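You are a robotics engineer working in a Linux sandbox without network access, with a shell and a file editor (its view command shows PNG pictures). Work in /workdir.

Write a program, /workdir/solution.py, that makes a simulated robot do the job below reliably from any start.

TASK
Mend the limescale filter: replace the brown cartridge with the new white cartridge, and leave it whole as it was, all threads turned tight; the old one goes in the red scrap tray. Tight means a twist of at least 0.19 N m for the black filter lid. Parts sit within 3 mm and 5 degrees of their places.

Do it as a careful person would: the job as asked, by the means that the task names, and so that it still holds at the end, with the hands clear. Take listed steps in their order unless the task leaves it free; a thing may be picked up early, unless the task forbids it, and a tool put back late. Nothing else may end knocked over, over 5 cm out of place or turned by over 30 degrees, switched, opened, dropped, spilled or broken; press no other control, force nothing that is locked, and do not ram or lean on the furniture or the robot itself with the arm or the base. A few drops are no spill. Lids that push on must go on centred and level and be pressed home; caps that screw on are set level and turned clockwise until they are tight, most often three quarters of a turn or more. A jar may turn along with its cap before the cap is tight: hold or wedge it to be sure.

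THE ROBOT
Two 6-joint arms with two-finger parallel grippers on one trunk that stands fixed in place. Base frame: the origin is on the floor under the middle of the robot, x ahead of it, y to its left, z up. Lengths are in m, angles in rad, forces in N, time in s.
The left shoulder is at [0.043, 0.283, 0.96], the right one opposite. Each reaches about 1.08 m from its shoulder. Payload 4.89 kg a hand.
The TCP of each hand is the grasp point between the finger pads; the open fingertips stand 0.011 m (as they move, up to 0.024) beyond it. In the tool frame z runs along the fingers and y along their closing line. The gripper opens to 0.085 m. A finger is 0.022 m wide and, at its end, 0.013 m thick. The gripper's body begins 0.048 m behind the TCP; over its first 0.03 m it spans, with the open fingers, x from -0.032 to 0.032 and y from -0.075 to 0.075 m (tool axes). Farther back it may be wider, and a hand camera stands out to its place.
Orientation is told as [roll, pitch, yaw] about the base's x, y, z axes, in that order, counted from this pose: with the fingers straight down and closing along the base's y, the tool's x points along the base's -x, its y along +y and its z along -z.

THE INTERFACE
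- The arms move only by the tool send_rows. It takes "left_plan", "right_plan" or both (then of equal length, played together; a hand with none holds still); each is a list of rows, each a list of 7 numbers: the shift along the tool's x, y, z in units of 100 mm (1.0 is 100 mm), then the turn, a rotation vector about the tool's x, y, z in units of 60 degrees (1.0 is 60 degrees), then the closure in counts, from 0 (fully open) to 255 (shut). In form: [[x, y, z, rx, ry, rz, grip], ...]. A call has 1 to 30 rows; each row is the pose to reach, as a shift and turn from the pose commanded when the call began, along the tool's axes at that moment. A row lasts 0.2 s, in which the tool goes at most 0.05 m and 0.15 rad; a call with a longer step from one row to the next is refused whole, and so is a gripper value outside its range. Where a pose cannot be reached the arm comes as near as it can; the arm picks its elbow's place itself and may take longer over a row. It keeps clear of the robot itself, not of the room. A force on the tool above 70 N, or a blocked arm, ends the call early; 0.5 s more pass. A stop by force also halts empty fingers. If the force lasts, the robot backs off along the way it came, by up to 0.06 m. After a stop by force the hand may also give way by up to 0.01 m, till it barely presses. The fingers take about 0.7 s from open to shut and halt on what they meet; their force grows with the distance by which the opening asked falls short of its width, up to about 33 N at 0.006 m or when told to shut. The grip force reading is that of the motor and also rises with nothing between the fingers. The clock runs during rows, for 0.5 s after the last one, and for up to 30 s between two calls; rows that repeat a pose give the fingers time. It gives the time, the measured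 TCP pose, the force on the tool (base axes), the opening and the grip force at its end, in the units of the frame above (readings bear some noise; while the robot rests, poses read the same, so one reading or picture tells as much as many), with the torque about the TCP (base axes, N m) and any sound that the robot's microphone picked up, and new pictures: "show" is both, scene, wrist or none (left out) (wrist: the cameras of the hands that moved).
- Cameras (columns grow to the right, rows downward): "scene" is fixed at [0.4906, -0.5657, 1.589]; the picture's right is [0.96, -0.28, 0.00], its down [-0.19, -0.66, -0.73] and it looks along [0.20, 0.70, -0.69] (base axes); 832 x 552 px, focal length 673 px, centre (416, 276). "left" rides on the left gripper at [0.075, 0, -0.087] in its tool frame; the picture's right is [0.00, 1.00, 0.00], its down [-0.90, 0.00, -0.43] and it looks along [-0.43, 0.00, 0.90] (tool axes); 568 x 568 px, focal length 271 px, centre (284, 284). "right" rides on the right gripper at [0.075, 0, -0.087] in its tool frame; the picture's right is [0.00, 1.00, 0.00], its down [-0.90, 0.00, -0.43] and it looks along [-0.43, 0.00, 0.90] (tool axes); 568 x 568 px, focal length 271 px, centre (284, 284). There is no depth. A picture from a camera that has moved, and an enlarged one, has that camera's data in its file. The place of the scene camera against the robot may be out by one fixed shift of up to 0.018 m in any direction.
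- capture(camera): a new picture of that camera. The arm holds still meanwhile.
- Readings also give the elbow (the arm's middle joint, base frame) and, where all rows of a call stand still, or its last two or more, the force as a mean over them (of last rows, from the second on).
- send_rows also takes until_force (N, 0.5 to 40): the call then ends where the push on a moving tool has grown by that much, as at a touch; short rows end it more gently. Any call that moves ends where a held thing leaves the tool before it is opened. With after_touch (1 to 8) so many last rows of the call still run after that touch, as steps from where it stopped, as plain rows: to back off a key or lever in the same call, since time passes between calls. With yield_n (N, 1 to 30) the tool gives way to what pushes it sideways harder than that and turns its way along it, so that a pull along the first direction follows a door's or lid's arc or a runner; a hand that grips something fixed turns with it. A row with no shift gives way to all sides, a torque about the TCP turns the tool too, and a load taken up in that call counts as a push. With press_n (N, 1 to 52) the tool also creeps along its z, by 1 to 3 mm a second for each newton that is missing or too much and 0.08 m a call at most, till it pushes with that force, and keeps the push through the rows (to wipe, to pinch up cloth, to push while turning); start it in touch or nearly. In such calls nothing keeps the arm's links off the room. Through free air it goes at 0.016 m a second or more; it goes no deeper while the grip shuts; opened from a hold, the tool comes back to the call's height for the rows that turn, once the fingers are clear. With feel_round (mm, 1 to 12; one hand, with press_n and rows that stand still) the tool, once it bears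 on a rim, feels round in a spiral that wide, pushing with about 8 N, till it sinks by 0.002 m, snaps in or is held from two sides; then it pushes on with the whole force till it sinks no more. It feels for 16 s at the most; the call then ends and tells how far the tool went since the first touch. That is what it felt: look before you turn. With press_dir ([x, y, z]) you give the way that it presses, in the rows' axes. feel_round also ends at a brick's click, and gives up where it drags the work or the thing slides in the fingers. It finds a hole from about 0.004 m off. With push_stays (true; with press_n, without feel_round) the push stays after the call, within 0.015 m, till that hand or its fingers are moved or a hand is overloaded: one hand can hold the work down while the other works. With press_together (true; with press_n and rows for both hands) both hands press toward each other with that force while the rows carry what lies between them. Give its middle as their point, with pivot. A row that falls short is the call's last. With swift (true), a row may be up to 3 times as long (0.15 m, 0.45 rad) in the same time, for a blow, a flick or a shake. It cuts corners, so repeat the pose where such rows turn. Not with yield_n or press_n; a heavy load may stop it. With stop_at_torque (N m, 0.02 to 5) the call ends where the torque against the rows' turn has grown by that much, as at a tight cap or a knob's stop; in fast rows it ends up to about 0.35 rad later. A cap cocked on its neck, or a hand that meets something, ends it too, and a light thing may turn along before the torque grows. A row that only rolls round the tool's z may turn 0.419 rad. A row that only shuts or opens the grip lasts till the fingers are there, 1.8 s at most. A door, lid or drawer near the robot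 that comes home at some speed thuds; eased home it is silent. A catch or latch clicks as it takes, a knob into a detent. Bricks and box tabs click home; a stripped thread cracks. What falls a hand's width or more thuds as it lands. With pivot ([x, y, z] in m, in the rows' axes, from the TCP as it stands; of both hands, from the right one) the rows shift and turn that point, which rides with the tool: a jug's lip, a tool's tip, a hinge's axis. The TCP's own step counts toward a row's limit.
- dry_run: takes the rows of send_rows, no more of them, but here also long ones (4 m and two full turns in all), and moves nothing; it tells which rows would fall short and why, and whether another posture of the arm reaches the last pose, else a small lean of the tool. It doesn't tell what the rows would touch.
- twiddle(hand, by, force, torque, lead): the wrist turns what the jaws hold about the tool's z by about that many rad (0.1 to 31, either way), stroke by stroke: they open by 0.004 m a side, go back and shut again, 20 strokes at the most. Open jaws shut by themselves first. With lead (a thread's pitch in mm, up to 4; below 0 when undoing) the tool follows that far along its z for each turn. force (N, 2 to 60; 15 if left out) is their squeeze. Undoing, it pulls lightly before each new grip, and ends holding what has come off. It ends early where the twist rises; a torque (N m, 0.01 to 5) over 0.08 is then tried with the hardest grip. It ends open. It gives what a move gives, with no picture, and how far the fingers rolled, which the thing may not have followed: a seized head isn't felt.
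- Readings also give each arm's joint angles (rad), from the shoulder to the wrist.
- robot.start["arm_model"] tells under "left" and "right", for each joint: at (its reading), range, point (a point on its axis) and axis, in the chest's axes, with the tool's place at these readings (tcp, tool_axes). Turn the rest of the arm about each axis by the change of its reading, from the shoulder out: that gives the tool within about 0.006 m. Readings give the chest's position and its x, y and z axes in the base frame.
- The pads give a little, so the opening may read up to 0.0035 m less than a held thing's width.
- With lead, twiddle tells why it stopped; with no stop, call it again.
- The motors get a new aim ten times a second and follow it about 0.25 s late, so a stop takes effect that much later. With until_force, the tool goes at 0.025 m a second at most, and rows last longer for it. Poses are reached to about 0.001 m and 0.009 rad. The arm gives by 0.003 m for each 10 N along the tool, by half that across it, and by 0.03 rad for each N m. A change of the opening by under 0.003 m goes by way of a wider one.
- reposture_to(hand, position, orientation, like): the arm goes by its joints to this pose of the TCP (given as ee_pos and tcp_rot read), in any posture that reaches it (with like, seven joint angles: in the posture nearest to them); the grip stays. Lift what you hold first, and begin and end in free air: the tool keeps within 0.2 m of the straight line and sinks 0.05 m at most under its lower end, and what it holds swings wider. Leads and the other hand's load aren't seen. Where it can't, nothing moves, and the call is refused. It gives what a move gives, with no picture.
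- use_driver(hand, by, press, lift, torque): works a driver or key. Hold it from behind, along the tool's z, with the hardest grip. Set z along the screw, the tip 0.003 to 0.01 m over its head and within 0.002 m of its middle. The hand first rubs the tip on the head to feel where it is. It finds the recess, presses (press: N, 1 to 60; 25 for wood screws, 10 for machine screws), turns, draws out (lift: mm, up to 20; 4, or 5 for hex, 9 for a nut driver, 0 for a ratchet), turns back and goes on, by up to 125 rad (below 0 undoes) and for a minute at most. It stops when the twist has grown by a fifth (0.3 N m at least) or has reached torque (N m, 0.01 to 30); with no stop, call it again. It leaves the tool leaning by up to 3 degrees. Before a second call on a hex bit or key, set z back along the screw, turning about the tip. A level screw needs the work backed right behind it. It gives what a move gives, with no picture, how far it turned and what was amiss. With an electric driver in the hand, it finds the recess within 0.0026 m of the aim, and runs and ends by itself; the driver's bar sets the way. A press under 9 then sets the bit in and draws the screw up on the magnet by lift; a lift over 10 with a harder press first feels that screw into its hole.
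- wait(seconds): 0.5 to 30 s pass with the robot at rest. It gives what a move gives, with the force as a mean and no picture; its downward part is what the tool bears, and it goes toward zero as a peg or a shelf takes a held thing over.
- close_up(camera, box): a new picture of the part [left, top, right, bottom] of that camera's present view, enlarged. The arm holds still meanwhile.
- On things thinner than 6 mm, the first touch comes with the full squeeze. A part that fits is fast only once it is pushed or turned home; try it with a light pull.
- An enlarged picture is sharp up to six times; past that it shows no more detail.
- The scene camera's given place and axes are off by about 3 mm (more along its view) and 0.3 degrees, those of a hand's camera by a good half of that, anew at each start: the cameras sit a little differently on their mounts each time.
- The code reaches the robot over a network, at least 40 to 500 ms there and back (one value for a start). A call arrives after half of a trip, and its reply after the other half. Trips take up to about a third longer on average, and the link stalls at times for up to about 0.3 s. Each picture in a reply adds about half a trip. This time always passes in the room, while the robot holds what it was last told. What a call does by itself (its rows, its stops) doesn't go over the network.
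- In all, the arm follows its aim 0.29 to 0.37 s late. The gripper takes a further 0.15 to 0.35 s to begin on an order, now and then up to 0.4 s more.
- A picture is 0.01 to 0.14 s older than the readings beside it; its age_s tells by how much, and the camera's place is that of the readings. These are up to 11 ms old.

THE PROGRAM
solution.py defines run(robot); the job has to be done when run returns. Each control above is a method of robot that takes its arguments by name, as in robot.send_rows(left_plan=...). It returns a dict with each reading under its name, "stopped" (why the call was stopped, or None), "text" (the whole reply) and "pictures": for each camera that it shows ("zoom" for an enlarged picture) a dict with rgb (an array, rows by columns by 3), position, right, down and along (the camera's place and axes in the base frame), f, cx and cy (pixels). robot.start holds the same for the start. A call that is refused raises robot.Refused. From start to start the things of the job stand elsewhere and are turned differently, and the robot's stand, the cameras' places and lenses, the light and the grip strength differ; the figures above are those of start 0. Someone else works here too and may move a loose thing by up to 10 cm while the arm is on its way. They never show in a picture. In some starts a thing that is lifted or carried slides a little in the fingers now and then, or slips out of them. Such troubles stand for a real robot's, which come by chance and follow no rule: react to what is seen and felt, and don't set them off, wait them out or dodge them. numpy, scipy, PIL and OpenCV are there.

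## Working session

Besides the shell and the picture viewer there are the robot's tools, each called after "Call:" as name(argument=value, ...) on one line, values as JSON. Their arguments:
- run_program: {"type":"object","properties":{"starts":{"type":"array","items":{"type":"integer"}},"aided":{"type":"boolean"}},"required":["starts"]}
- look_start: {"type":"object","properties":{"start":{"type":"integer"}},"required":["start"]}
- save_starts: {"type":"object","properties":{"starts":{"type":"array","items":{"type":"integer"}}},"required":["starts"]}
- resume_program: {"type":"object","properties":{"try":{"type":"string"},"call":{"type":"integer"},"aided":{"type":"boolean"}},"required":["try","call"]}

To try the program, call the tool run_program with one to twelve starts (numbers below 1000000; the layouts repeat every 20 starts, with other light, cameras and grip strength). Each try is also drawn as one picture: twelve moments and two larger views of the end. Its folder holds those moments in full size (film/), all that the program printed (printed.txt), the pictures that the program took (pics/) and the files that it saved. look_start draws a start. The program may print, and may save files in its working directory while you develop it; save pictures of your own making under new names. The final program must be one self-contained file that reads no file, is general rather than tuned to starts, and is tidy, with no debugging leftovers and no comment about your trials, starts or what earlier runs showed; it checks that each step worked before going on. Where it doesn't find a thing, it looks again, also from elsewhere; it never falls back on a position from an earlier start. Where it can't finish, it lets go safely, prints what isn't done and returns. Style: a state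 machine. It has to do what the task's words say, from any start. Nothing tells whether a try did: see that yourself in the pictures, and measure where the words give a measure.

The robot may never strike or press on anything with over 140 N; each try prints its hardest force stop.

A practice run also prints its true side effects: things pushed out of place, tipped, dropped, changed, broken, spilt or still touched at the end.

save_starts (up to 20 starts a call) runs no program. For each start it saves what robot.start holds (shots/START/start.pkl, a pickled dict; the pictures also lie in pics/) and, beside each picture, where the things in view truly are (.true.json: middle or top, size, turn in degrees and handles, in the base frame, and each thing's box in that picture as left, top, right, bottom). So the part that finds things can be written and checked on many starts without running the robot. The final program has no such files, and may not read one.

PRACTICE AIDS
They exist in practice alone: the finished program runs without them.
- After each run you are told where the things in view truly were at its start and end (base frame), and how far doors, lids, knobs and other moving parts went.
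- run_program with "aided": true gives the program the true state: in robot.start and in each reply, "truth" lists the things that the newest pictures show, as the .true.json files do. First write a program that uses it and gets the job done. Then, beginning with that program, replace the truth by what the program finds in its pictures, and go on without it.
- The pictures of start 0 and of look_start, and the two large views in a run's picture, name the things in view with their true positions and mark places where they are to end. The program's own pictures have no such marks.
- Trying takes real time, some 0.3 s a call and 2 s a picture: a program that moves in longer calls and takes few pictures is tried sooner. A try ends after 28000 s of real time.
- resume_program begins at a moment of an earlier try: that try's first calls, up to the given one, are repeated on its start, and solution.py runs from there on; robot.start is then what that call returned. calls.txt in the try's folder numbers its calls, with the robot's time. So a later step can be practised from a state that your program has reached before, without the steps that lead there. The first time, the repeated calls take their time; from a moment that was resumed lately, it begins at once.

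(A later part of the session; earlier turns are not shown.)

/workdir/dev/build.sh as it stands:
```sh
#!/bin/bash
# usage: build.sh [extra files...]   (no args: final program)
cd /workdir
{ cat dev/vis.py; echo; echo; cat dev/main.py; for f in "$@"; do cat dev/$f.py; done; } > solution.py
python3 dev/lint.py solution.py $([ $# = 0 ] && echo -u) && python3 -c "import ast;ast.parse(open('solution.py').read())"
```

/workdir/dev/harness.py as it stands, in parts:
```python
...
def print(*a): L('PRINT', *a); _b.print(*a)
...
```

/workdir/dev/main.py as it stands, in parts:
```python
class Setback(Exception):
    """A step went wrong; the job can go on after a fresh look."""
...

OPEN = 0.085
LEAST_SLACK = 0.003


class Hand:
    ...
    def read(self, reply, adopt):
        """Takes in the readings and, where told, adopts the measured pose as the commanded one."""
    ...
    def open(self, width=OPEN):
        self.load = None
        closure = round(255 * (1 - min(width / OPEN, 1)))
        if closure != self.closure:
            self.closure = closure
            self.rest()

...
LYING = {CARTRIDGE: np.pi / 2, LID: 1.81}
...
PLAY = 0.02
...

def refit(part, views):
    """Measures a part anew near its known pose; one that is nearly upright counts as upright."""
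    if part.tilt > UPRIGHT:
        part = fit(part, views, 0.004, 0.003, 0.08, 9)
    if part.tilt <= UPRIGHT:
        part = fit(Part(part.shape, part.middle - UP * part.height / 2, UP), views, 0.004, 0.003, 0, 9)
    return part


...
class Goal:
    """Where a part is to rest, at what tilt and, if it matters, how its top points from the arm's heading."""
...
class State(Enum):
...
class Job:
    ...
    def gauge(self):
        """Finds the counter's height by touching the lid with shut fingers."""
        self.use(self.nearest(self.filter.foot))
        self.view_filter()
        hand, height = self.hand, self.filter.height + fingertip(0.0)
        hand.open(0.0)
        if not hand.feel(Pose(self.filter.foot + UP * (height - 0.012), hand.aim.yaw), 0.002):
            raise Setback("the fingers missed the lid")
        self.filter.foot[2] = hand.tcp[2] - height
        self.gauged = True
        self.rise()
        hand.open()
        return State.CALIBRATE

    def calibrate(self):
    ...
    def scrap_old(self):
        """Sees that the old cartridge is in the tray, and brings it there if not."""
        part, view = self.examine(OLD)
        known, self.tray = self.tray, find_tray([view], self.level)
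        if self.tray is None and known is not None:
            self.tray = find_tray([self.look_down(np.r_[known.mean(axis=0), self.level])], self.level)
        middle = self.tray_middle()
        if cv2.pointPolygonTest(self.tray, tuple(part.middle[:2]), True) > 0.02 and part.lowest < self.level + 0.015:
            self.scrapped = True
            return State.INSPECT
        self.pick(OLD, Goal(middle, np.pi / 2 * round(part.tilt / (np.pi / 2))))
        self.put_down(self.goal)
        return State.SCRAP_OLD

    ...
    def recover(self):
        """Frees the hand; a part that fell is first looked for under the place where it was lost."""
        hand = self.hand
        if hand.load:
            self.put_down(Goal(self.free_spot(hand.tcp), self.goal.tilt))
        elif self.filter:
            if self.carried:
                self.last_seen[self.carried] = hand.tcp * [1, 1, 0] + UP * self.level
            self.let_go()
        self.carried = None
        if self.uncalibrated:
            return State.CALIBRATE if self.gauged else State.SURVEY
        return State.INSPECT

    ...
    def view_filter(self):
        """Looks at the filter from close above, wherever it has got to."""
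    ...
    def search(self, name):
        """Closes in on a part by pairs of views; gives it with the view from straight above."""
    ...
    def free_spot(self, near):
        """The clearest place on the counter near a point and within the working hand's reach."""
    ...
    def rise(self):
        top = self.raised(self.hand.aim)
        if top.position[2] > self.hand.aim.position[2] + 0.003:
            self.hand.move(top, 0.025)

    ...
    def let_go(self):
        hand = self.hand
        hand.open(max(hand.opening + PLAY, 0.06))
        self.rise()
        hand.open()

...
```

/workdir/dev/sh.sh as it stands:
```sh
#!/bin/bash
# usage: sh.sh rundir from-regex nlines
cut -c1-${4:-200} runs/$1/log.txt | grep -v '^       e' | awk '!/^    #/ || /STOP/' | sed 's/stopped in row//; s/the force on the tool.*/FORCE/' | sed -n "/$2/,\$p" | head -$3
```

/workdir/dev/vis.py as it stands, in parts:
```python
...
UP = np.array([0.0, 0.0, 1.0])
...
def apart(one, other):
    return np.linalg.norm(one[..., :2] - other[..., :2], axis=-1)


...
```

Call:
run_program(starts=[54,55,56,57,58,59,60,61,62,63,64,39], aided=true)

```text
start 54: the program ran to its end; ended at 401 s after 140 calls; force stops 0; side effects: none; picture: runs/014_start54/film.png
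truly, at the start (base frame, m): limescale filter housing middle [0.816, -0.092, 0.887], turned -85.0 degrees; white cartridge middle [0.785, -0.315, 0.891], turned -150.0 degrees; black filter lid middle [0.816, -0.092, 0.942], turned -85.0 degrees; filter scrap top [0.882, 0.116, 0.844], turned -89.0 degrees
truly, at the end (base frame, m): limescale filter housing middle [0.816, -0.092, 0.887], turned -85.0 degrees; white cartridge middle [0.816, -0.093, 0.912], turned -135.0 degrees; black filter lid middle [0.816, -0.092, 0.942], turned 156.0 degrees; brown cartridge middle [0.873, 0.105, 0.891], turned -74.0 degrees; filter scrap top [0.882, 0.116, 0.844], turned -89.0 degrees
Done: cartridge replaced, lid tight, old cartridge in the red tray.
t 401

start 55: the program ran to its end; ended at 447 s after 160 calls; force stops 0; side effects: none; picture: runs/014_start55/film.png
truly, at the start (base frame, m): limescale filter housing middle [0.75, -0.029, 0.887], turned -46.0 degrees; white cartridge middle [0.713, -0.242, 0.891], turned 49.0 degrees; black filter lid middle [0.75, -0.029, 0.942], turned -46.0 degrees; filter scrap top [0.779, 0.208, 0.844], turned -84.0 degrees; red scrap tray middle [0.779, 0.208, 0.857], turned -84.0 degrees; small grey tray middle [0.762, -0.283, 0.846], turned -98.0 degrees
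truly, at the end (base frame, m): limescale filter housing middle [0.75, -0.029, 0.887], turned -46.0 degrees; white cartridge middle [0.75, -0.03, 0.912], turned 65.0 degrees; black filter lid middle [0.75, -0.029, 0.942], turned -139.0 degrees; small grey tray middle [0.762, -0.283, 0.846], turned -98.0 degrees
FIT_LID: the black lid has moved
Done: cartridge replaced, lid tight, old cartridge in the red tray.
t 446

start 56: the program ran to its end; ended at 398 s after 142 calls; force stops 0; side effects: none; picture: runs/014_start56/film.png
truly, at the start (base frame, m): limescale filter housing middle [0.784, 0.005, 0.887], turned -103.0 degrees; white cartridge middle [0.688, -0.27, 0.891], turned -11.0 degrees; black filter lid middle [0.784, 0.005, 0.942], turned -103.0 degrees; filter scrap top [0.747, 0.261, 0.844], turned -87.0 degrees; small grey tray middle [0.713, -0.212, 0.846], turned -84.0 degrees; red scrap tray middle [0.747, 0.261, 0.857], turned -87.0 degrees
truly, at the end (base frame, m): limescale filter housing middle [0.784, 0.005, 0.887], turned -103.0 degrees; black filter lid middle [0.784, 0.005, 0.942], turned 169.0 degrees; brown cartridge middle [0.748, 0.262, 0.891], turned -85.0 degrees; filter scrap top [0.747, 0.261, 0.844], turned -87.0 degrees; red scrap tray middle [0.747, 0.261, 0.857], turned -87.0 degrees; small grey tray middle [0.713, -0.212, 0.846], turned -84.0 degrees
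Done: cartridge replaced, lid tight, old cartridge in the red tray.
t 398

start 57: the program ran to its end; ended at 456 s after 174 calls; force stops 0; side effects: none; picture: runs/014_start57/film.png
truly, at the start (base frame, m): limescale filter housing middle [0.747, 0.024, 0.887], turned -35.0 degrees; white cartridge middle [0.835, -0.254, 0.891], turned -21.0 degrees; black filter lid middle [0.747, 0.024, 0.942], turned -35.0 degrees; filter scrap top [0.81, 0.275, 0.844], turned -80.0 degrees; small grey tray middle [0.778, -0.256, 0.846], turned -87.0 degrees; red scrap tray middle [0.81, 0.275, 0.857], turned -80.0 degrees
truly, at the end (base frame, m): limescale filter housing middle [0.747, 0.024, 0.887], turned -35.0 degrees; black filter lid middle [0.747, 0.024, 0.942], turned -125.0 degrees; brown cartridge middle [0.803, 0.274, 0.891], turned -14.0 degrees; filter scrap top [0.81, 0.275, 0.844], turned -80.0 degrees; small grey tray middle [0.779, -0.256, 0.846], turned -87.0 degrees
Done: cartridge replaced, lid tight, old cartridge in the red tray.
t 455

start 58: the program ran to its end; ended at 410 s after 162 calls; force stops 0; side effects: none; picture: runs/014_start58/film.png
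truly, at the start (base frame, m): limescale filter housing middle [0.823, 0.053, 0.887], turned -42.0 degrees; white cartridge middle [0.821, -0.196, 0.891], turned -42.0 degrees; black filter lid middle [0.823, 0.053, 0.942], turned -42.0 degrees; filter scrap top [0.811, 0.301, 0.844], turned -69.0 degrees
truly, at the end (base frame, m): limescale filter housing middle [0.823, 0.053, 0.887], turned -42.0 degrees; black filter lid middle [0.823, 0.053, 0.942], turned -133.0 degrees; brown cartridge middle [0.805, 0.299, 0.891], turned -25.0 degrees; filter scrap top [0.811, 0.301, 0.844], turned -69.0 degrees; red scrap tray middle [0.811, 0.301, 0.857], turned -69.0 degrees
INSERT_NEW: the part slipped out of the fingers
Done: cartridge replaced, lid tight, old cartridge in the red tray.
t 410

start 59: the program ran to its end; ended at 405 s after 143 calls; force stops 0; side effects: none; picture: runs/014_start59/film.png
truly, at the start (base frame, m): limescale filter housing middle [0.841, -0.059, 0.887], turned -53.0 degrees; white cartridge middle [0.809, -0.328, 0.891], turned -41.0 degrees; black filter lid middle [0.841, -0.059, 0.942], turned -53.0 degrees; filter scrap top [0.79, 0.189, 0.844], turned -113.0 degrees; small grey tray middle [0.835, -0.3, 0.846], turned -95.0 degrees
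truly, at the end (base frame, m): limescale filter housing middle [0.841, -0.059, 0.887], turned -53.0 degrees; white cartridge middle [0.84, -0.059, 0.912], turned -20.0 degrees; black filter lid middle [0.841, -0.059, 0.942], turned 130.0 degrees; brown cartridge middle [0.784, 0.19, 0.891], turned -37.0 degrees; filter scrap top [0.79, 0.189, 0.844], turned -113.0 degrees
Done: cartridge replaced, lid tight, old cartridge in the red tray.
t 404

start 60: the program ran to its end; ended at 392 s after 153 calls; force stops 0; side effects: none; picture: runs/014_start60/film.png
truly, at the start (base frame, m): limescale filter housing middle [0.782, 0.0, 0.887], turned -74.0 degrees; white cartridge middle [0.634, -0.209, 0.887], turned -177.0 degrees; black filter lid middle [0.782, 0.0, 0.942], turned -74.0 degrees; filter scrap top [0.781, 0.301, 0.844], turned -100.0 degrees; red scrap tray middle [0.781, 0.301, 0.857], turned -100.0 degrees; small grey tray middle [0.762, -0.22, 0.846], turned -71.0 degrees
truly, at the end (base frame, m): limescale filter housing middle [0.782, 0.0, 0.887], turned -74.0 degrees; black filter lid middle [0.782, 0.0, 0.942], turned -139.0 degrees; brown cartridge middle [0.774, 0.3, 0.891], turned -52.0 degrees; filter scrap top [0.781, 0.301, 0.844], turned -100.0 degrees; red scrap tray middle [0.781, 0.301, 0.857], turned -100.0 degrees; small grey tray middle [0.762, -0.22, 0.846], turned -71.0 degrees
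Done: cartridge replaced, lid tight, old cartridge in the red tray.
t 392

start 61: the program ran to its end; ended at 383 s after 142 calls; force stops 0; side effects: none; picture: runs/014_start61/film.png
truly, at the start (base frame, m): limescale filter housing middle [0.8, 0.045, 0.887], turned -77.0 degrees; white cartridge middle [0.793, -0.193, 0.891], turned 9.0 degrees; black filter lid middle [0.8, 0.045, 0.942], turned -77.0 degrees; filter scrap top [0.8, 0.329, 0.844], turned -113.0 degrees; small grey tray middle [0.765, -0.221, 0.846], turned -97.0 degrees; red scrap tray middle [0.8, 0.329, 0.857], turned -113.0 degrees
truly, at the end (base frame, m): limescale filter housing middle [0.8, 0.045, 0.887], turned -77.0 degrees; black filter lid middle [0.8, 0.045, 0.942], turned -138.0 degrees; brown cartridge middle [0.794, 0.326, 0.891], turned -56.0 degrees; filter scrap top [0.8, 0.329, 0.844], turned -113.0 degrees; red scrap tray middle [0.8, 0.329, 0.857], turned -113.0 degrees
Done: cartridge replaced, lid tight, old cartridge in the red tray.
t 383

start 62: the program ran to its end; ended at 368 s after 147 calls; force stops 0; side effects: none; picture: runs/014_start62/film.png
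truly, at the start (base frame, m): limescale filter housing middle [0.813, -0.061, 0.887], turned -110.0 degrees; white cartridge middle [0.733, -0.365, 0.891], turned -32.0 degrees; black filter lid middle [0.813, -0.061, 0.942], turned -110.0 degrees; filter scrap top [0.793, 0.176, 0.844], turned -85.0 degrees; red scrap tray middle [0.793, 0.176, 0.857], turned -85.0 degrees
truly, at the end (base frame, m): limescale filter housing middle [0.813, -0.061, 0.887], turned -110.0 degrees; white cartridge middle [0.813, -0.062, 0.912], turned -11.0 degrees; black filter lid middle [0.813, -0.061, 0.942], turned 158.0 degrees; brown cartridge middle [0.792, 0.175, 0.891], turned -94.0 degrees; filter scrap top [0.793, 0.176, 0.844], turned -85.0 degrees; small grey tray middle [0.787, -0.358, 0.846], turned -101.0 degrees
Done: cartridge replaced, lid tight, old cartridge in the red tray.
t 368

start 63: the program ran to its end; ended at 415 s after 161 calls; force stops 0; side effects: none; picture: runs/014_start63/film.png
truly, at the start (base frame, m): limescale filter housing middle [0.779, -0.057, 0.887], turned -69.0 degrees; white cartridge middle [0.799, -0.31, 0.891], turned -114.0 degrees; black filter lid middle [0.779, -0.057, 0.942], turned -69.0 degrees; filter scrap top [0.767, 0.205, 0.844], turned -111.0 degrees; small grey tray middle [0.767, -0.317, 0.846], turned -125.0 degrees
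truly, at the end (base frame, m): limescale filter housing middle [0.779, -0.057, 0.887], turned -69.0 degrees; white cartridge middle [0.779, -0.057, 0.912], turned -99.0 degrees; black filter lid middle [0.779, -0.057, 0.942], turned -166.0 degrees; brown cartridge middle [0.762, 0.209, 0.891], turned -51.0 degrees; filter scrap top [0.767, 0.205, 0.844], turned -111.0 degrees; small grey tray middle [0.767, -0.317, 0.846], turned -125.0 degrees
TAKE_OUT: the part slipped out of the fingers
TAKE_OUT: the part slipped out of the fingers
Done: cartridge replaced, lid tight, old cartridge in the red tray.
t 415

start 64: the program ran to its end; ended at 379 s after 138 calls; force stops 0; side effects: none; picture: runs/014_start64/film.png
truly, at the start (base frame, m): limescale filter housing middle [0.873, -0.103, 0.887], turned -70.0 degrees; white cartridge middle [0.8, -0.461, 0.891], turned -133.0 degrees; black filter lid middle [0.873, -0.103, 0.942], turned -70.0 degrees; filter scrap top [0.827, 0.121, 0.844], turned -99.0 degrees; small grey tray middle [0.786, -0.426, 0.846], turned -92.0 degrees; red scrap tray middle [0.827, 0.121, 0.857], turned -99.0 degrees
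truly, at the end (base frame, m): limescale filter housing middle [0.873, -0.103, 0.887], turned -70.0 degrees; white cartridge middle [0.872, -0.103, 0.912], turned -105.0 degrees; black filter lid middle [0.873, -0.103, 0.942], turned -158.0 degrees; brown cartridge middle [0.82, 0.111, 0.891], turned -55.0 degrees; filter scrap top [0.827, 0.121, 0.844], turned -99.0 degrees; small grey tray middle [0.786, -0.426, 0.846], turned -92.0 degrees
Done: cartridge replaced, lid tight, old cartridge in the red tray.
t 379

start 39: the program ran to its end; ended at 401 s after 141 calls; force stops 0; side effects: none; picture: runs/014_start39/film.png
truly, at the start (base frame, m): limescale filter housing middle [0.841, -0.059, 0.887], turned -53.0 degrees; white cartridge middle [0.809, -0.328, 0.891], turned -41.0 degrees; black filter lid middle [0.841, -0.059, 0.942], turned -53.0 degrees; filter scrap top [0.79, 0.189, 0.844], turned -113.0 degrees; small grey tray middle [0.835, -0.3, 0.846], turned -95.0 degrees; red scrap tray middle [0.79, 0.189, 0.857], turned -113.0 degrees
truly, at the end (base frame, m): limescale filter housing middle [0.84, -0.059, 0.887], turned -53.0 degrees; white cartridge middle [0.84, -0.058, 0.912], turned -21.0 degrees; black filter lid middle [0.84, -0.059, 0.942], turned 160.0 degrees; brown cartridge middle [0.785, 0.19, 0.891], turned -37.0 degrees; filter scrap top [0.79, 0.189, 0.844], turned -113.0 degrees
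Done: cartridge replaced, lid tight, old cartridge in the red tray.
t 401
```

```bash
cd /workdir && cat > dev/tq.py <<'EOF'
import sys,re,glob
for d in sorted(glob.glob(f'/workdir/runs/{sys.argv[1]}_start*')):
    t=open(d+'/log.txt').read()
    s=t[t.rindex('== TIGHTEN'):] if '== TIGHTEN' in t else ''
    s=s.split('== INSPECT')[0]
    L=[l for l in s.split('\n') if l.startswith('    #')]
    mz=[(float(re.search(r'Mz (\S+)',l).group(1)),'*' if 'STOP' in l else '') for l in L if 'g255' in l]
    ang=re.findall(r"\('black', \[[^]]*\], (\S+),",s)
    snd=re.findall(r'(sound.*|hear.*)',t)
    print(d[-8:],' '.join('%.2f%s'%(-a,b) for a,b in mz[-10:]),'|',ang[-3:],[x[:60] for x in snd][:3])
EOF
python3 dev/tq.py 014; F='grep -v -e view_filter -e best_release'; dev/sh.sh 014_start63 "== TAKE_OUT" 36 200 | $F; echo; dev/sh.sh 014_start58 "== INSERT_NEW" 24 200 | $F
```

```text
_start39 -0.01 0.02 0.01 0.06 -0.03 0.02 0.26* -0.21 -0.24 -0.31 | ['-27.0', '64.0', '166.0'] []
_start54 -0.01 -0.04 0.01 -0.04 0.01 0.21* -0.22 -0.26 -0.28 -0.36 | ['61.0', '163.0', '162.0'] []
_start55 -0.08 0.01 -0.01 -0.02 0.24* -0.24 -0.26 -0.27 -0.28 -0.36 | ['39.0', '129.0', '-129.0'] []
_start56 -0.03 -0.02 -0.01 0.01 -0.00 -0.03 0.19* -0.21 -0.23 -0.32 | ['-18.0', '73.0', '174.0'] []
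_start57 -0.03 -0.01 -0.04 -0.00 -0.01 -0.01 0.24* -0.25 -0.29 -0.31 | ['48.0', '138.0', '-119.0'] []
_start58 -0.07 -0.06 -0.06 -0.03 -0.02 -0.02 0.21* -0.23 -0.26 -0.31 | ['40.0', '131.0', '-127.0'] []
_start59 0.02 -0.02 -0.03 -0.02 0.03 0.24* -0.25 -0.28 -0.28 -0.34 | ['-55.0', '37.0', '137.0'] []
_start60 -0.07 -0.02 -0.04 0.02 -0.03 0.04 0.21* -0.21 -0.27 -0.31 | ['33.0', '124.0', '-134.0'] []
_start61 -0.05 0.01 -0.04 0.01 -0.05 -0.00 0.21* -0.23 -0.27 -0.31 | ['34.0', '125.0', '-132.0'] []
_start62 0.03 -0.07 -0.02 -0.04 0.02 0.27* -0.26 -0.29 -0.29 -0.31 | ['-27.0', '64.0', '166.0'] []
_start63 -0.06 -0.03 -0.05 0.01 -0.03 0.03 0.22* -0.23 -0.28 -0.30 | ['6.0', '97.0', '-161.0'] []
_start64 0.02 -0.01 -0.01 -0.06 -0.03 -0.03 -0.01 0.22* -0.26 -0.30 | ['14.0', '104.0', '-154.0'] []
== TAKE_OUT t150
  tray_middle[] -> [0.7638 0.2081 0.844 ]  (0.0s)
  plan[brown cartridge, Goal([0.7638 0.2081 0.844 ] 0.00 None)] -> [left, Pose([ 0.7772 -0.0568  0.9634] -0.43 0.10)]  (0.3s)
  fit in pick cap foot [ 0.7798 -0.058   0.8643] tilt 0.00 hd 0.00 sup 0.75 ERR [ 0.8 -1.  -0.2] moved [ 1.6 -0.8 -2.1]
       T [('brown', [0.779, -0.057, 0.913], -69.0, 1)]
    #58 l t171 n12 g255 [0.7765, -0.0569, 0.9936] [0.002, -0.1, -0.431] F [0.28, 0.42, 0.18] Mz -0.01 w 0.0 q [0.658, 0.0]  STOP  12 (left hand): the held thing left the tool; the comman
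       T [('brown', [0.779, -0.056, 0.912], -69.0, 0)]
PRINT TAKE_OUT: the part slipped out of the fingers
== RECOVER t171
== INSPECT t176
  find_occupant[view] -> brown cartridge ['cart foot [ 0.7778 -0.0562  0.866 ] tilt 0.00 hd 0.00 sup 0.83 ERR [-1.2 -0.2  1.5]'] (0.1s)
== TAKE_OUT t178
  tray_middle[] -> [0.7638 0.2081 0.844 ]  (0.0s)
  plan[brown cartridge, Goal([0.7638 0.2081 0.844 ] 0.00 None)] -> [left, Pose([ 0.7769 -0.0558  0.9629] -0.43 0.10)]  (0.2s)
  fit in pick cap foot [ 0.7794 -0.0573  0.864 ] tilt 0.00 hd 0.00 sup 0.76 ERR [ 0.4 -1.3 -0.5] moved [ 1.5 -1.1 -2. ]
       T [('brown', [0.778, -0.056, 0.913], -69.0, 0)]
    #69 l t193 n12 g255 [0.7773, -0.0559, 0.9931] [0.0, -0.1, -0.431] F [-0.21, 0.28, 0.04] Mz -0.01 w 0.0 q [0.658, -0.002]  STOP  12 (left hand): the held thing left the tool; the comm
       T [('brown', [0.779, -0.056, 0.912], -70.0, 0)]
PRINT TAKE_OUT: the part slipped out of the fingers
== RECOVER t193
== INSPECT t198
  find_occupant[view] -> brown cartridge ['cart foot [ 0.7782 -0.0564  0.8659] tilt 0.00 hd 0.00 sup 0.83 ERR [-0.8 -0.4  1.4]'] (0.1s)
== TAKE_OUT t200
  tray_middle[] -> [0.7638 0.2081 0.844 ]  (0.0s)
  plan[brown cartridge, Goal([0.7638 0.2081 0.844 ] 0.00 None)] -> [left, Pose([ 0.7773 -0.056   0.9628] -0.43 0.10)]  (0.2s)
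  fit in pick cap foot [ 0.78   -0.0575  0.8642] tilt 0.00 hd 0.00 sup 0.76 ERR [ 1.  -1.5 -0.3] moved [ 1.8 -1.1 -1.7]
       T [('brown', [0.779, -0.057, 0.913], -70.0, 1)]
       T [('brown', [0.779, -0.057, 0.942], -70.0, 1)]
       T [('brown', [0.779, -0.057, 1.008], -70.0, 1)]
  lift[brown cartridge, cart foot [ 0.7791 -0.057   0.865 ] tilt 0.00 hd 0.00 sup 0.83 ERR [  0.1   0.  -95.5]] -> True load [0.0076 0.     0.0981] (0.0s)
       T [('brown', [0.762, 0.209, 0.913], -51.0, 1)]
       T [('brown', [0.762, 0.209, 0.912], -51.0, 1)]
    #84 l t226 n16 g255 [0.7611, 0.2085, 0.9424] [-0.002, -0.096, -0.107] F [-0.2, 0.9, 0.4] Mz -0.01 w 0.0406 q [1.367, 0.002]  STOP  11 (left hand): FORCE

== INSERT_NEW t177
  examine[white cartridge] -> [cart foot [ 0.8203 -0.1965  0.8458] tilt 0.00 hd 0.00 sup 0.64 ERR [-0.7 -0.5  2.3], view]  (0.1s)
  plan[white cartridge, Goal([0.8233 0.053  0.8651] 0.00 None)] -> [right, Pose([ 0.8184 -0.1967  0.9426] 0.12 0.20)]  (0.4s)
  fit in pick cart foot [ 0.8216 -0.1963  0.8443] tilt 0.00 hd 0.00 sup 0.63 ERR [ 0.6 -0.3  0.8] moved [ 1.2  0.1 -1.5]
       T [('white', [0.821, -0.196, 0.892], -42.0, 0)]
       T [('white', [0.821, -0.197, 0.922], -42.0, 0)]
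  lift[white cartridge, cart foot [ 0.821  -0.1964  0.845 ] tilt 0.00 hd 0.00 sup 0.64 ERR [ -0.    0.6 -29.5]] -> True load [ 0.0164 -0.      0.0965] (0.0s)
    #79 r t204 n15 g255 [0.8225, -0.0456, 1.0274] [-0.002, -0.201, 0.292] F [0.3, 0.7, -0.3] Mz -0.01 w 0.0002 q [0.826, 0.009]  STOP  10 (right hand): the held thing left the tool; the 
       T [('white', [0.822, -0.116, 0.887], -32.0, 0)]
PRINT INSERT_NEW: the part slipped out of the fingers
== RECOVER t204
== INSPECT t207
  find_occupant[view] -> None [] (0.7s)
== INSERT_NEW t210
  candidates[white cartridge, [view, view], [ 0.8225 -0.0456  0.8401], 0.17] -> [cart foot [ 0.8208 -0.1166  0.8394] tilt 0.01 hd -0.61 sup 0.70 ERR [-0.7 -1.  -0.1]]  (0.6s)
  candidates[white cartridge, [view, view], [ 0.8213 -0.117   0.8869], 0.17] -> [cart foot [ 0.8205 -0.1161  0.8404] tilt 0.01 hd -0.53 sup 0.60 ERR [-1.  -0.3  0.9]]  (0.6s)
  examine[white cartridge] -> [cart foot [ 0.821  -0.1167  0.8406] tilt 0.00 hd 0.00 sup 0.58 ERR [-1.  -0.7  1.1], view]  (1.5s)
  plan[white cartridge, Goal([0.823  0.0532 0.8651] 0.00 None)] -> [right, Pose([ 0.8191 -0.1171  0.9374] 0.22 0.20)]  (0.3s)
  fit in pick cart foot [ 0.8225 -0.1165  0.8397] tilt 0.00 hd 0.00 sup 0.54 ERR [ 0.5 -0.5  0.2] moved [ 1.5  0.1 -0.9]
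       T [('white', [0.822, -0.117, 0.888], -32.0, 0)]
       T [('white', [0.821, -0.117, 0.918], -32.0, 0)]
       T [('white', [0.821, -0.117, 0.943], -32.0, 0)]
```

```bash
cd /workdir && grep -E "^    #(55|56|57|58|66|67|68|69|77|78|79|80|81) " runs/014_start63/log.txt | cut -c1-330; grep -h -B3 "left the tool" runs/01[0-4]_start*/log.txt | grep -B3 "^    #.*left the tool" | grep -E "^    #" | cut -c1-150 | tail -30
```

```text
    #55 l t164 n16 g72 [0.7767, -0.0572, 0.9639] [0.002, -0.1, -0.431] F [-0.06, -0.2, 0.07] Mz 0.0 w 0.061 q [0.724, 0.0]  
    #56 l t165 n1 g72 [0.7767, -0.0572, 0.9639] [0.002, -0.1, -0.431] F [-0.15, 0.1, -0.19] Mz -0.01 w 0.061 q [0.724, 0.0] PIC 
    #57 l t168 n1 g255 [0.7767, -0.057, 0.9638] [0.0, -0.1, -0.431] F [0.08, 0.11, 1.3] Mz -0.03 w 0.0404 q [0.726, 0.0]  
    #58 l t171 n12 g255 [0.7765, -0.0569, 0.9936] [0.002, -0.1, -0.431] F [0.28, 0.42, 0.18] Mz -0.01 w 0.0 q [0.658, 0.0]  STOP stopped in row 12 (left hand): the held thing left the tool; the commanded pose is now the
    #66 l t186 n16 g72 [0.7773, -0.0559, 0.9631] [0.0, -0.1, -0.431] F [-0.09, -0.07, 0.01] Mz 0.02 w 0.0609 q [0.728, -0.002]  
    #67 l t187 n1 g72 [0.7773, -0.0559, 0.9631] [0.0, -0.1, -0.431] F [-0.05, 0.12, 0.06] Mz 0.01 w 0.0609 q [0.728, -0.002] PIC 
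    #68 l t190 n1 g255 [0.7774, -0.0558, 0.9632] [0.0, -0.1, -0.431] F [-0.2, 0.23, -0.06] Mz -0.01 w 0.0404 q [0.728, -0.002]  
    #69 l t193 n12 g255 [0.7773, -0.0559, 0.9931] [0.0, -0.1, -0.431] F [-0.21, 0.28, 0.04] Mz -0.01 w 0.0 q [0.658, -0.002]  STOP stopped in row 12 (left hand): the held thing left the tool; the commanded pose is now the
    #77 l t208 n16 g72 [0.7769, -0.0563, 0.9634] [-0.003, -0.101, -0.431] F [0.13, 0.18, -0.04] Mz -0.01 w 0.0615 q [0.733, -0.002]  
    #78 l t210 n1 g72 [0.7769, -0.0563, 0.9634] [-0.003, -0.101, -0.431] F [0.02, -0.06, 0.14] Mz 0.05 w 0.0615 q [0.733, -0.002] PIC 
    #79 l t212 n1 g255 [0.7769, -0.0563, 0.9634] [-0.003, -0.101, -0.431] F [0.19, 0.04, -0.11] Mz 0.03 w 0.0406 q [0.733, -0.002]  
    #80 l t215 n12 g255 [0.7771, -0.0561, 0.9928] [-0.003, -0.101, -0.431] F [-0.1, 0.17, -0.78] Mz -0.03 w 0.0406 q [0.665, -0.002]  
    #81 l t217 n7 g255 [0.777, -0.0569, 1.0584] [0.005, -0.101, -0.431] F [-0.06, -0.17, -0.36] Mz 0.01 w 0.0406 q [0.436, 0.0]  
    #61 l t178 n11 g255 [0.7903, 0.2798, 1.0535] [0.002, -0.11, -0.009] F [-0.06, 0.95, -0.51] Mz 0.01 w 0.0003 q [1.147, 0.0]  STOP stopped in row 11
    #36 l t102 n12 g255 [0.7453, 0.0184, 1.0032] [0.002, -0.005, 2.088] F [0.28, 0.09, -0.66] Mz 0.03 w 0.0536 q [0.869, 2.449]  
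    #37 l t104 n5 g255 [0.7453, 0.0187, 1.0262] [0.0, -0.005, 2.088] F [-0.11, 0.13, -0.16] Mz 0.04 w 0.0 q [0.815, 2.449]  STOP stopped in row 5 (lef
    #44 l t125 n1 g0 [0.7454, 0.0203, 0.9714] [-0.002, -0.002, -2.81] F [0.03, -0.05, 0.02] Mz 0.03 w 0.0852 q [0.942, -2.452] PIC 
    #45 l t127 n1 g255 [0.7458, 0.0192, 0.9717] [0.002, 0.0, -2.812] F [1.44, -2.39, 0.72] Mz 0.03 w 0.0532 q [0.942, -2.452]  
    #46 l t131 n16 g255 [0.7412, 0.0248, 0.9753] [0.005, -0.011, 2.089] F [-9.96, 0.59, -1.54] Mz -0.02 w 0.0001 q [0.949, 2.445]  STOP stopped in row
    #62 l t187 n21 g255 [0.7917, 0.2257, 0.9965] [-0.003, -0.206, -0.068] F [-0.8, -1.1, 1.2] Mz 0.03 w 0.0003 q [1.306, 0.012]  STOP stopped in row 1
    #134 r t346 n24 g255 [0.7282, -0.3874, 0.9635] [-0.002, 0.003, -0.178] F [0.4, -0.4, 0.7] Mz -0.01 w 0.0 q [1.464, 0.024]  STOP stopped in row 8 (
    #79 r t204 n15 g255 [0.8225, -0.0456, 1.0274] [-0.002, -0.201, 0.292] F [0.3, 0.7, -0.3] Mz -0.01 w 0.0002 q [0.826, 0.009]  STOP stopped in row 1
    #57 l t168 n1 g255 [0.7767, -0.057, 0.9638] [0.0, -0.1, -0.431] F [0.08, 0.11, 1.3] Mz -0.03 w 0.0404 q [0.726, 0.0]  
    #58 l t171 n12 g255 [0.7765, -0.0569, 0.9936] [0.002, -0.1, -0.431] F [0.28, 0.42, 0.18] Mz -0.01 w 0.0 q [0.658, 0.0]  STOP stopped in row 12 (le
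    #68 l t190 n1 g255 [0.7774, -0.0558, 0.9632] [0.0, -0.1, -0.431] F [-0.2, 0.23, -0.06] Mz -0.01 w 0.0404 q [0.728, -0.002]  
    #69 l t193 n12 g255 [0.7773, -0.0559, 0.9931] [0.0, -0.1, -0.431] F [-0.21, 0.28, 0.04] Mz -0.01 w 0.0 q [0.658, -0.002]  STOP stopped in row 12 (
```

```bash
cd /workdir && for r in 014_start55 012_start47; do sed -n '/== FIT_LID/,$p' runs/$r/log.txt | grep -v '^       e' | head -14 | cut -c1-170; done
```

```text
== FIT_LID t253
    #93 r t258 n13 g0 [0.7297, -0.4242, 1.024] [0.0, -0.002, -0.206] F [-0.17, -0.19, 0.07] Mz -0.05 w 0.0852 q [1.365, -0.002]  
    #94 r t259 n1 g0 [0.7297, -0.4241, 1.024] [0.0, -0.002, -0.206] F [0.08, 0.26, 0.22] Mz 0.02 w 0.0852 q [1.365, -0.002] PIC 
  examine[black lid] -> [lid foot [ 0.7263 -0.4248  0.8424] tilt 0.00 hd 0.00 sup 0.88 ERR [-1.7  0.2  2.4], view]  (0.1s)
  plan[black lid, Goal([ 0.7502 -0.0296  0.925 ] 0.00 None)] -> [right, Pose([ 0.7263 -0.4248  0.8874] -0.21 0.00)]  (0.4s)
    #95 r t261 n3 g0 [0.7268, -0.4245, 1.0245] [0.0, -0.002, -0.206] F [0.09, -0.13, 0.17] Mz -0.01 w 0.0852 q [1.374, -0.003]  
    #96 r t262 n1 g34 [0.7268, -0.4245, 1.0245] [0.0, -0.002, -0.215] F [-0.1, 0.17, 0.17] Mz 0.0 w 0.0741 q [1.374, 0.005]  
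    #97 r t266 n16 g34 [0.7266, -0.4253, 0.9475] [0.0, -0.002, -0.215] F [0.1, -0.1, -0.4] Mz -0.03 w 0.0741 q [1.499, 0.003]  
       T [('black', [0.685, -0.458, 0.865], -179.0, 0)]
    #98 r t270 n15 g34 [0.726, -0.4253, 0.8873] [0.0, -0.002, -0.215] F [-0.12, 0.54, -0.12] Mz 0.0 w 0.0741 q [1.573, 0.003]  
       T [('black', [0.658, -0.479, 0.865], 179.0, 0)]
    #99 r t272 n1 g34 [0.726, -0.4253, 0.8874] [0.0, -0.002, -0.215] F [-0.11, -0.13, 0.15] Mz 0.0 w 0.0741 q [1.573, 0.003] PIC 
  fit in pick lid foot [ 0.7268 -0.4283  0.8422] tilt 0.00 hd 0.00 sup 0.04 ERR [68.8 50.7  2.2] moved [ 0.5 -3.4 -0.2]
PRINT FIT_LID: the black lid has moved
== FIT_LID t243
    #100 r t246 n7 g0 [0.6987, -0.1246, 1.0258] [-0.002, 0.002, 0.245] F [-0.2, 0.1, -0.02] Mz 0.0 w 0.085 q [1.232, -0.002]  
    #101 r t247 n1 g0 [0.6987, -0.1244, 1.0257] [-0.002, 0.002, 0.245] F [-0.25, 0.07, -0.09] Mz -0.03 w 0.085 q [1.232, -0.002] PIC 
  examine[black lid] -> [lid foot [ 0.6967 -0.1257  0.843 ] tilt 0.00 hd 0.00 sup 0.82 ERR [-0.3 -0.7  3. ], view]  (0.1s)
  plan[black lid, Goal([0.7452 0.019  0.9251] 0.00 None)] -> [right, Pose([ 0.6967 -0.1257  0.888 ] 0.24 0.00)]  (0.1s)
    #102 r t249 n3 g0 [0.697, -0.1259, 1.0257] [-0.002, 0.002, 0.245] F [0.08, 0.34, 0.24] Mz 0.01 w 0.085 q [1.241, -0.003]  
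    #103 r t250 n1 g34 [0.697, -0.1258, 1.0257] [-0.002, 0.002, 0.245] F [-0.06, -0.11, 0.19] Mz 0.02 w 0.0745 q [1.241, -0.003]  
    #104 r t254 n16 g34 [0.6951, -0.126, 0.9477] [-0.002, 0.004, 0.245] F [0.8, -0.3, -0.3] Mz 0.02 w 0.0745 q [1.377, -0.003]  
    #105 r t258 n15 g34 [0.6958, -0.1248, 0.888] [-0.002, 0.002, 0.245] F [-0.14, 0.01, 0.04] Mz 0.0 w 0.0745 q [1.447, -0.002]  
       T [('black', [0.667, -0.133, 0.865], 124.0, 0)]
    #106 r t260 n3 g34 [0.6967, -0.1253, 0.888] [0.006, -0.002, 0.236] F [-0.09, 0.28, 0.04] Mz -0.04 w 0.0745 q [1.45, 0.003]  
    #107 r t260 n1 g34 [0.6967, -0.1252, 0.888] [0.006, -0.002, 0.236] F [0.11, 0.03, -0.21] Mz 0.01 w 0.0745 q [1.45, 0.003] PIC 
  fit in pick lid foot [ 0.6923 -0.1277  0.8433] tilt 0.00 hd 0.00 sup 0.10 ERR [25.3  5.3  3.3] moved [-4.3 -2.   0.4]
PRINT FIT_LID: the black lid has moved
```

```bash
cd /workdir && cp dev/main.py dev/main_v5.bak && cp dev/vis.py dev/vis_v5.bak && python3 - <<'EOF'
m=open('dev/main.py').read()
def rep(a,b):
    global m
    assert m.count(a)==1,(m.count(a),a)
    m=m.replace(a,b)
# gauge: confirm that the lid was under the fingers
rep('''        self.filter.foot[2] = hand.tcp[2] - height
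        self.gauged = True
        self.rise()
        hand.open()
        return State.CALIBRATE
''','''        touched = self.filter.foot = hand.tcp - UP * height
        self.rise()
        hand.open()
        self.view_filter()
        if apart(self.filter.foot, touched) > 0.012:
            raise Setback("the filter has moved")
        self.filter.foot[2], self.gauged = touched[2], True
        return State.CALIBRATE
''')
rep('''def refit(part, views):''','''def resting_tilt(part):
    """The tilt nearest to a part's own at which it rests on a level surface."""
    return min((0.0, LYING[part.shape], np.pi), key=lambda tilt: abs(tilt - part.tilt))


def refit(part, views):''')
rep("Goal(middle, np.pi / 2 * round(part.tilt / (np.pi / 2)))","Goal(middle, resting_tilt(part))")
rep("Goal(self.free_spot(hand.tcp), self.goal.tilt)","Goal(self.free_spot(hand.tcp), resting_tilt(hand.holding))")
rep('''        hand.open(max(hand.opening + PLAY, 0.06))
''','''        if hand.closure == SHUT:
            hand.open(max(hand.opening + PLAY, 0.06))
''')
rep("OPEN = 0.085\n","OPEN = 0.085\nSHUT = 255\n")
rep("round(255 * (1 - min(width / OPEN, 1)))","round(SHUT * (1 - min(width / OPEN, 1)))")
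open('dev/main.py','w').write(m)
EOF
grep -n "self.goal" dev/main.py; dev/build.sh; awk 'length>120{print FILENAME": "FNR": "length}' solution.py; wc -l solution.py
```

```text
340:        self.filter = self.tray = self.occupant = self.carried = self.goal = None
463:        self.put_down(self.goal)
477:        self.put_down(self.goal)
695:        self.goal = goal
779:        for self.goal in goals:
780:            plan = self.plan(name, self.goal)
837:        self.put_down(self.goal)
853:        pose = self.best_release(self.goal)
unused local tip in __init__
unused local side in __init__
unused local circle in outline
unused local rough in find_filter
unused local circle in blackness
unused local foot in find_occupant
unused globals []
unused attrs ['__init__', 'calibrate', 'fit_lid', 'gauge', 'insert_new', 'inspect', 'pose_at', 'run', 'scrap_old', 'survey', 'take_out', 'tighten', 'unscrew', 'withdraw']
lint done
solution.py: 773: 122
solution.py: 1068: 121
solution.py: 1075: 122
1274 solution.py
```

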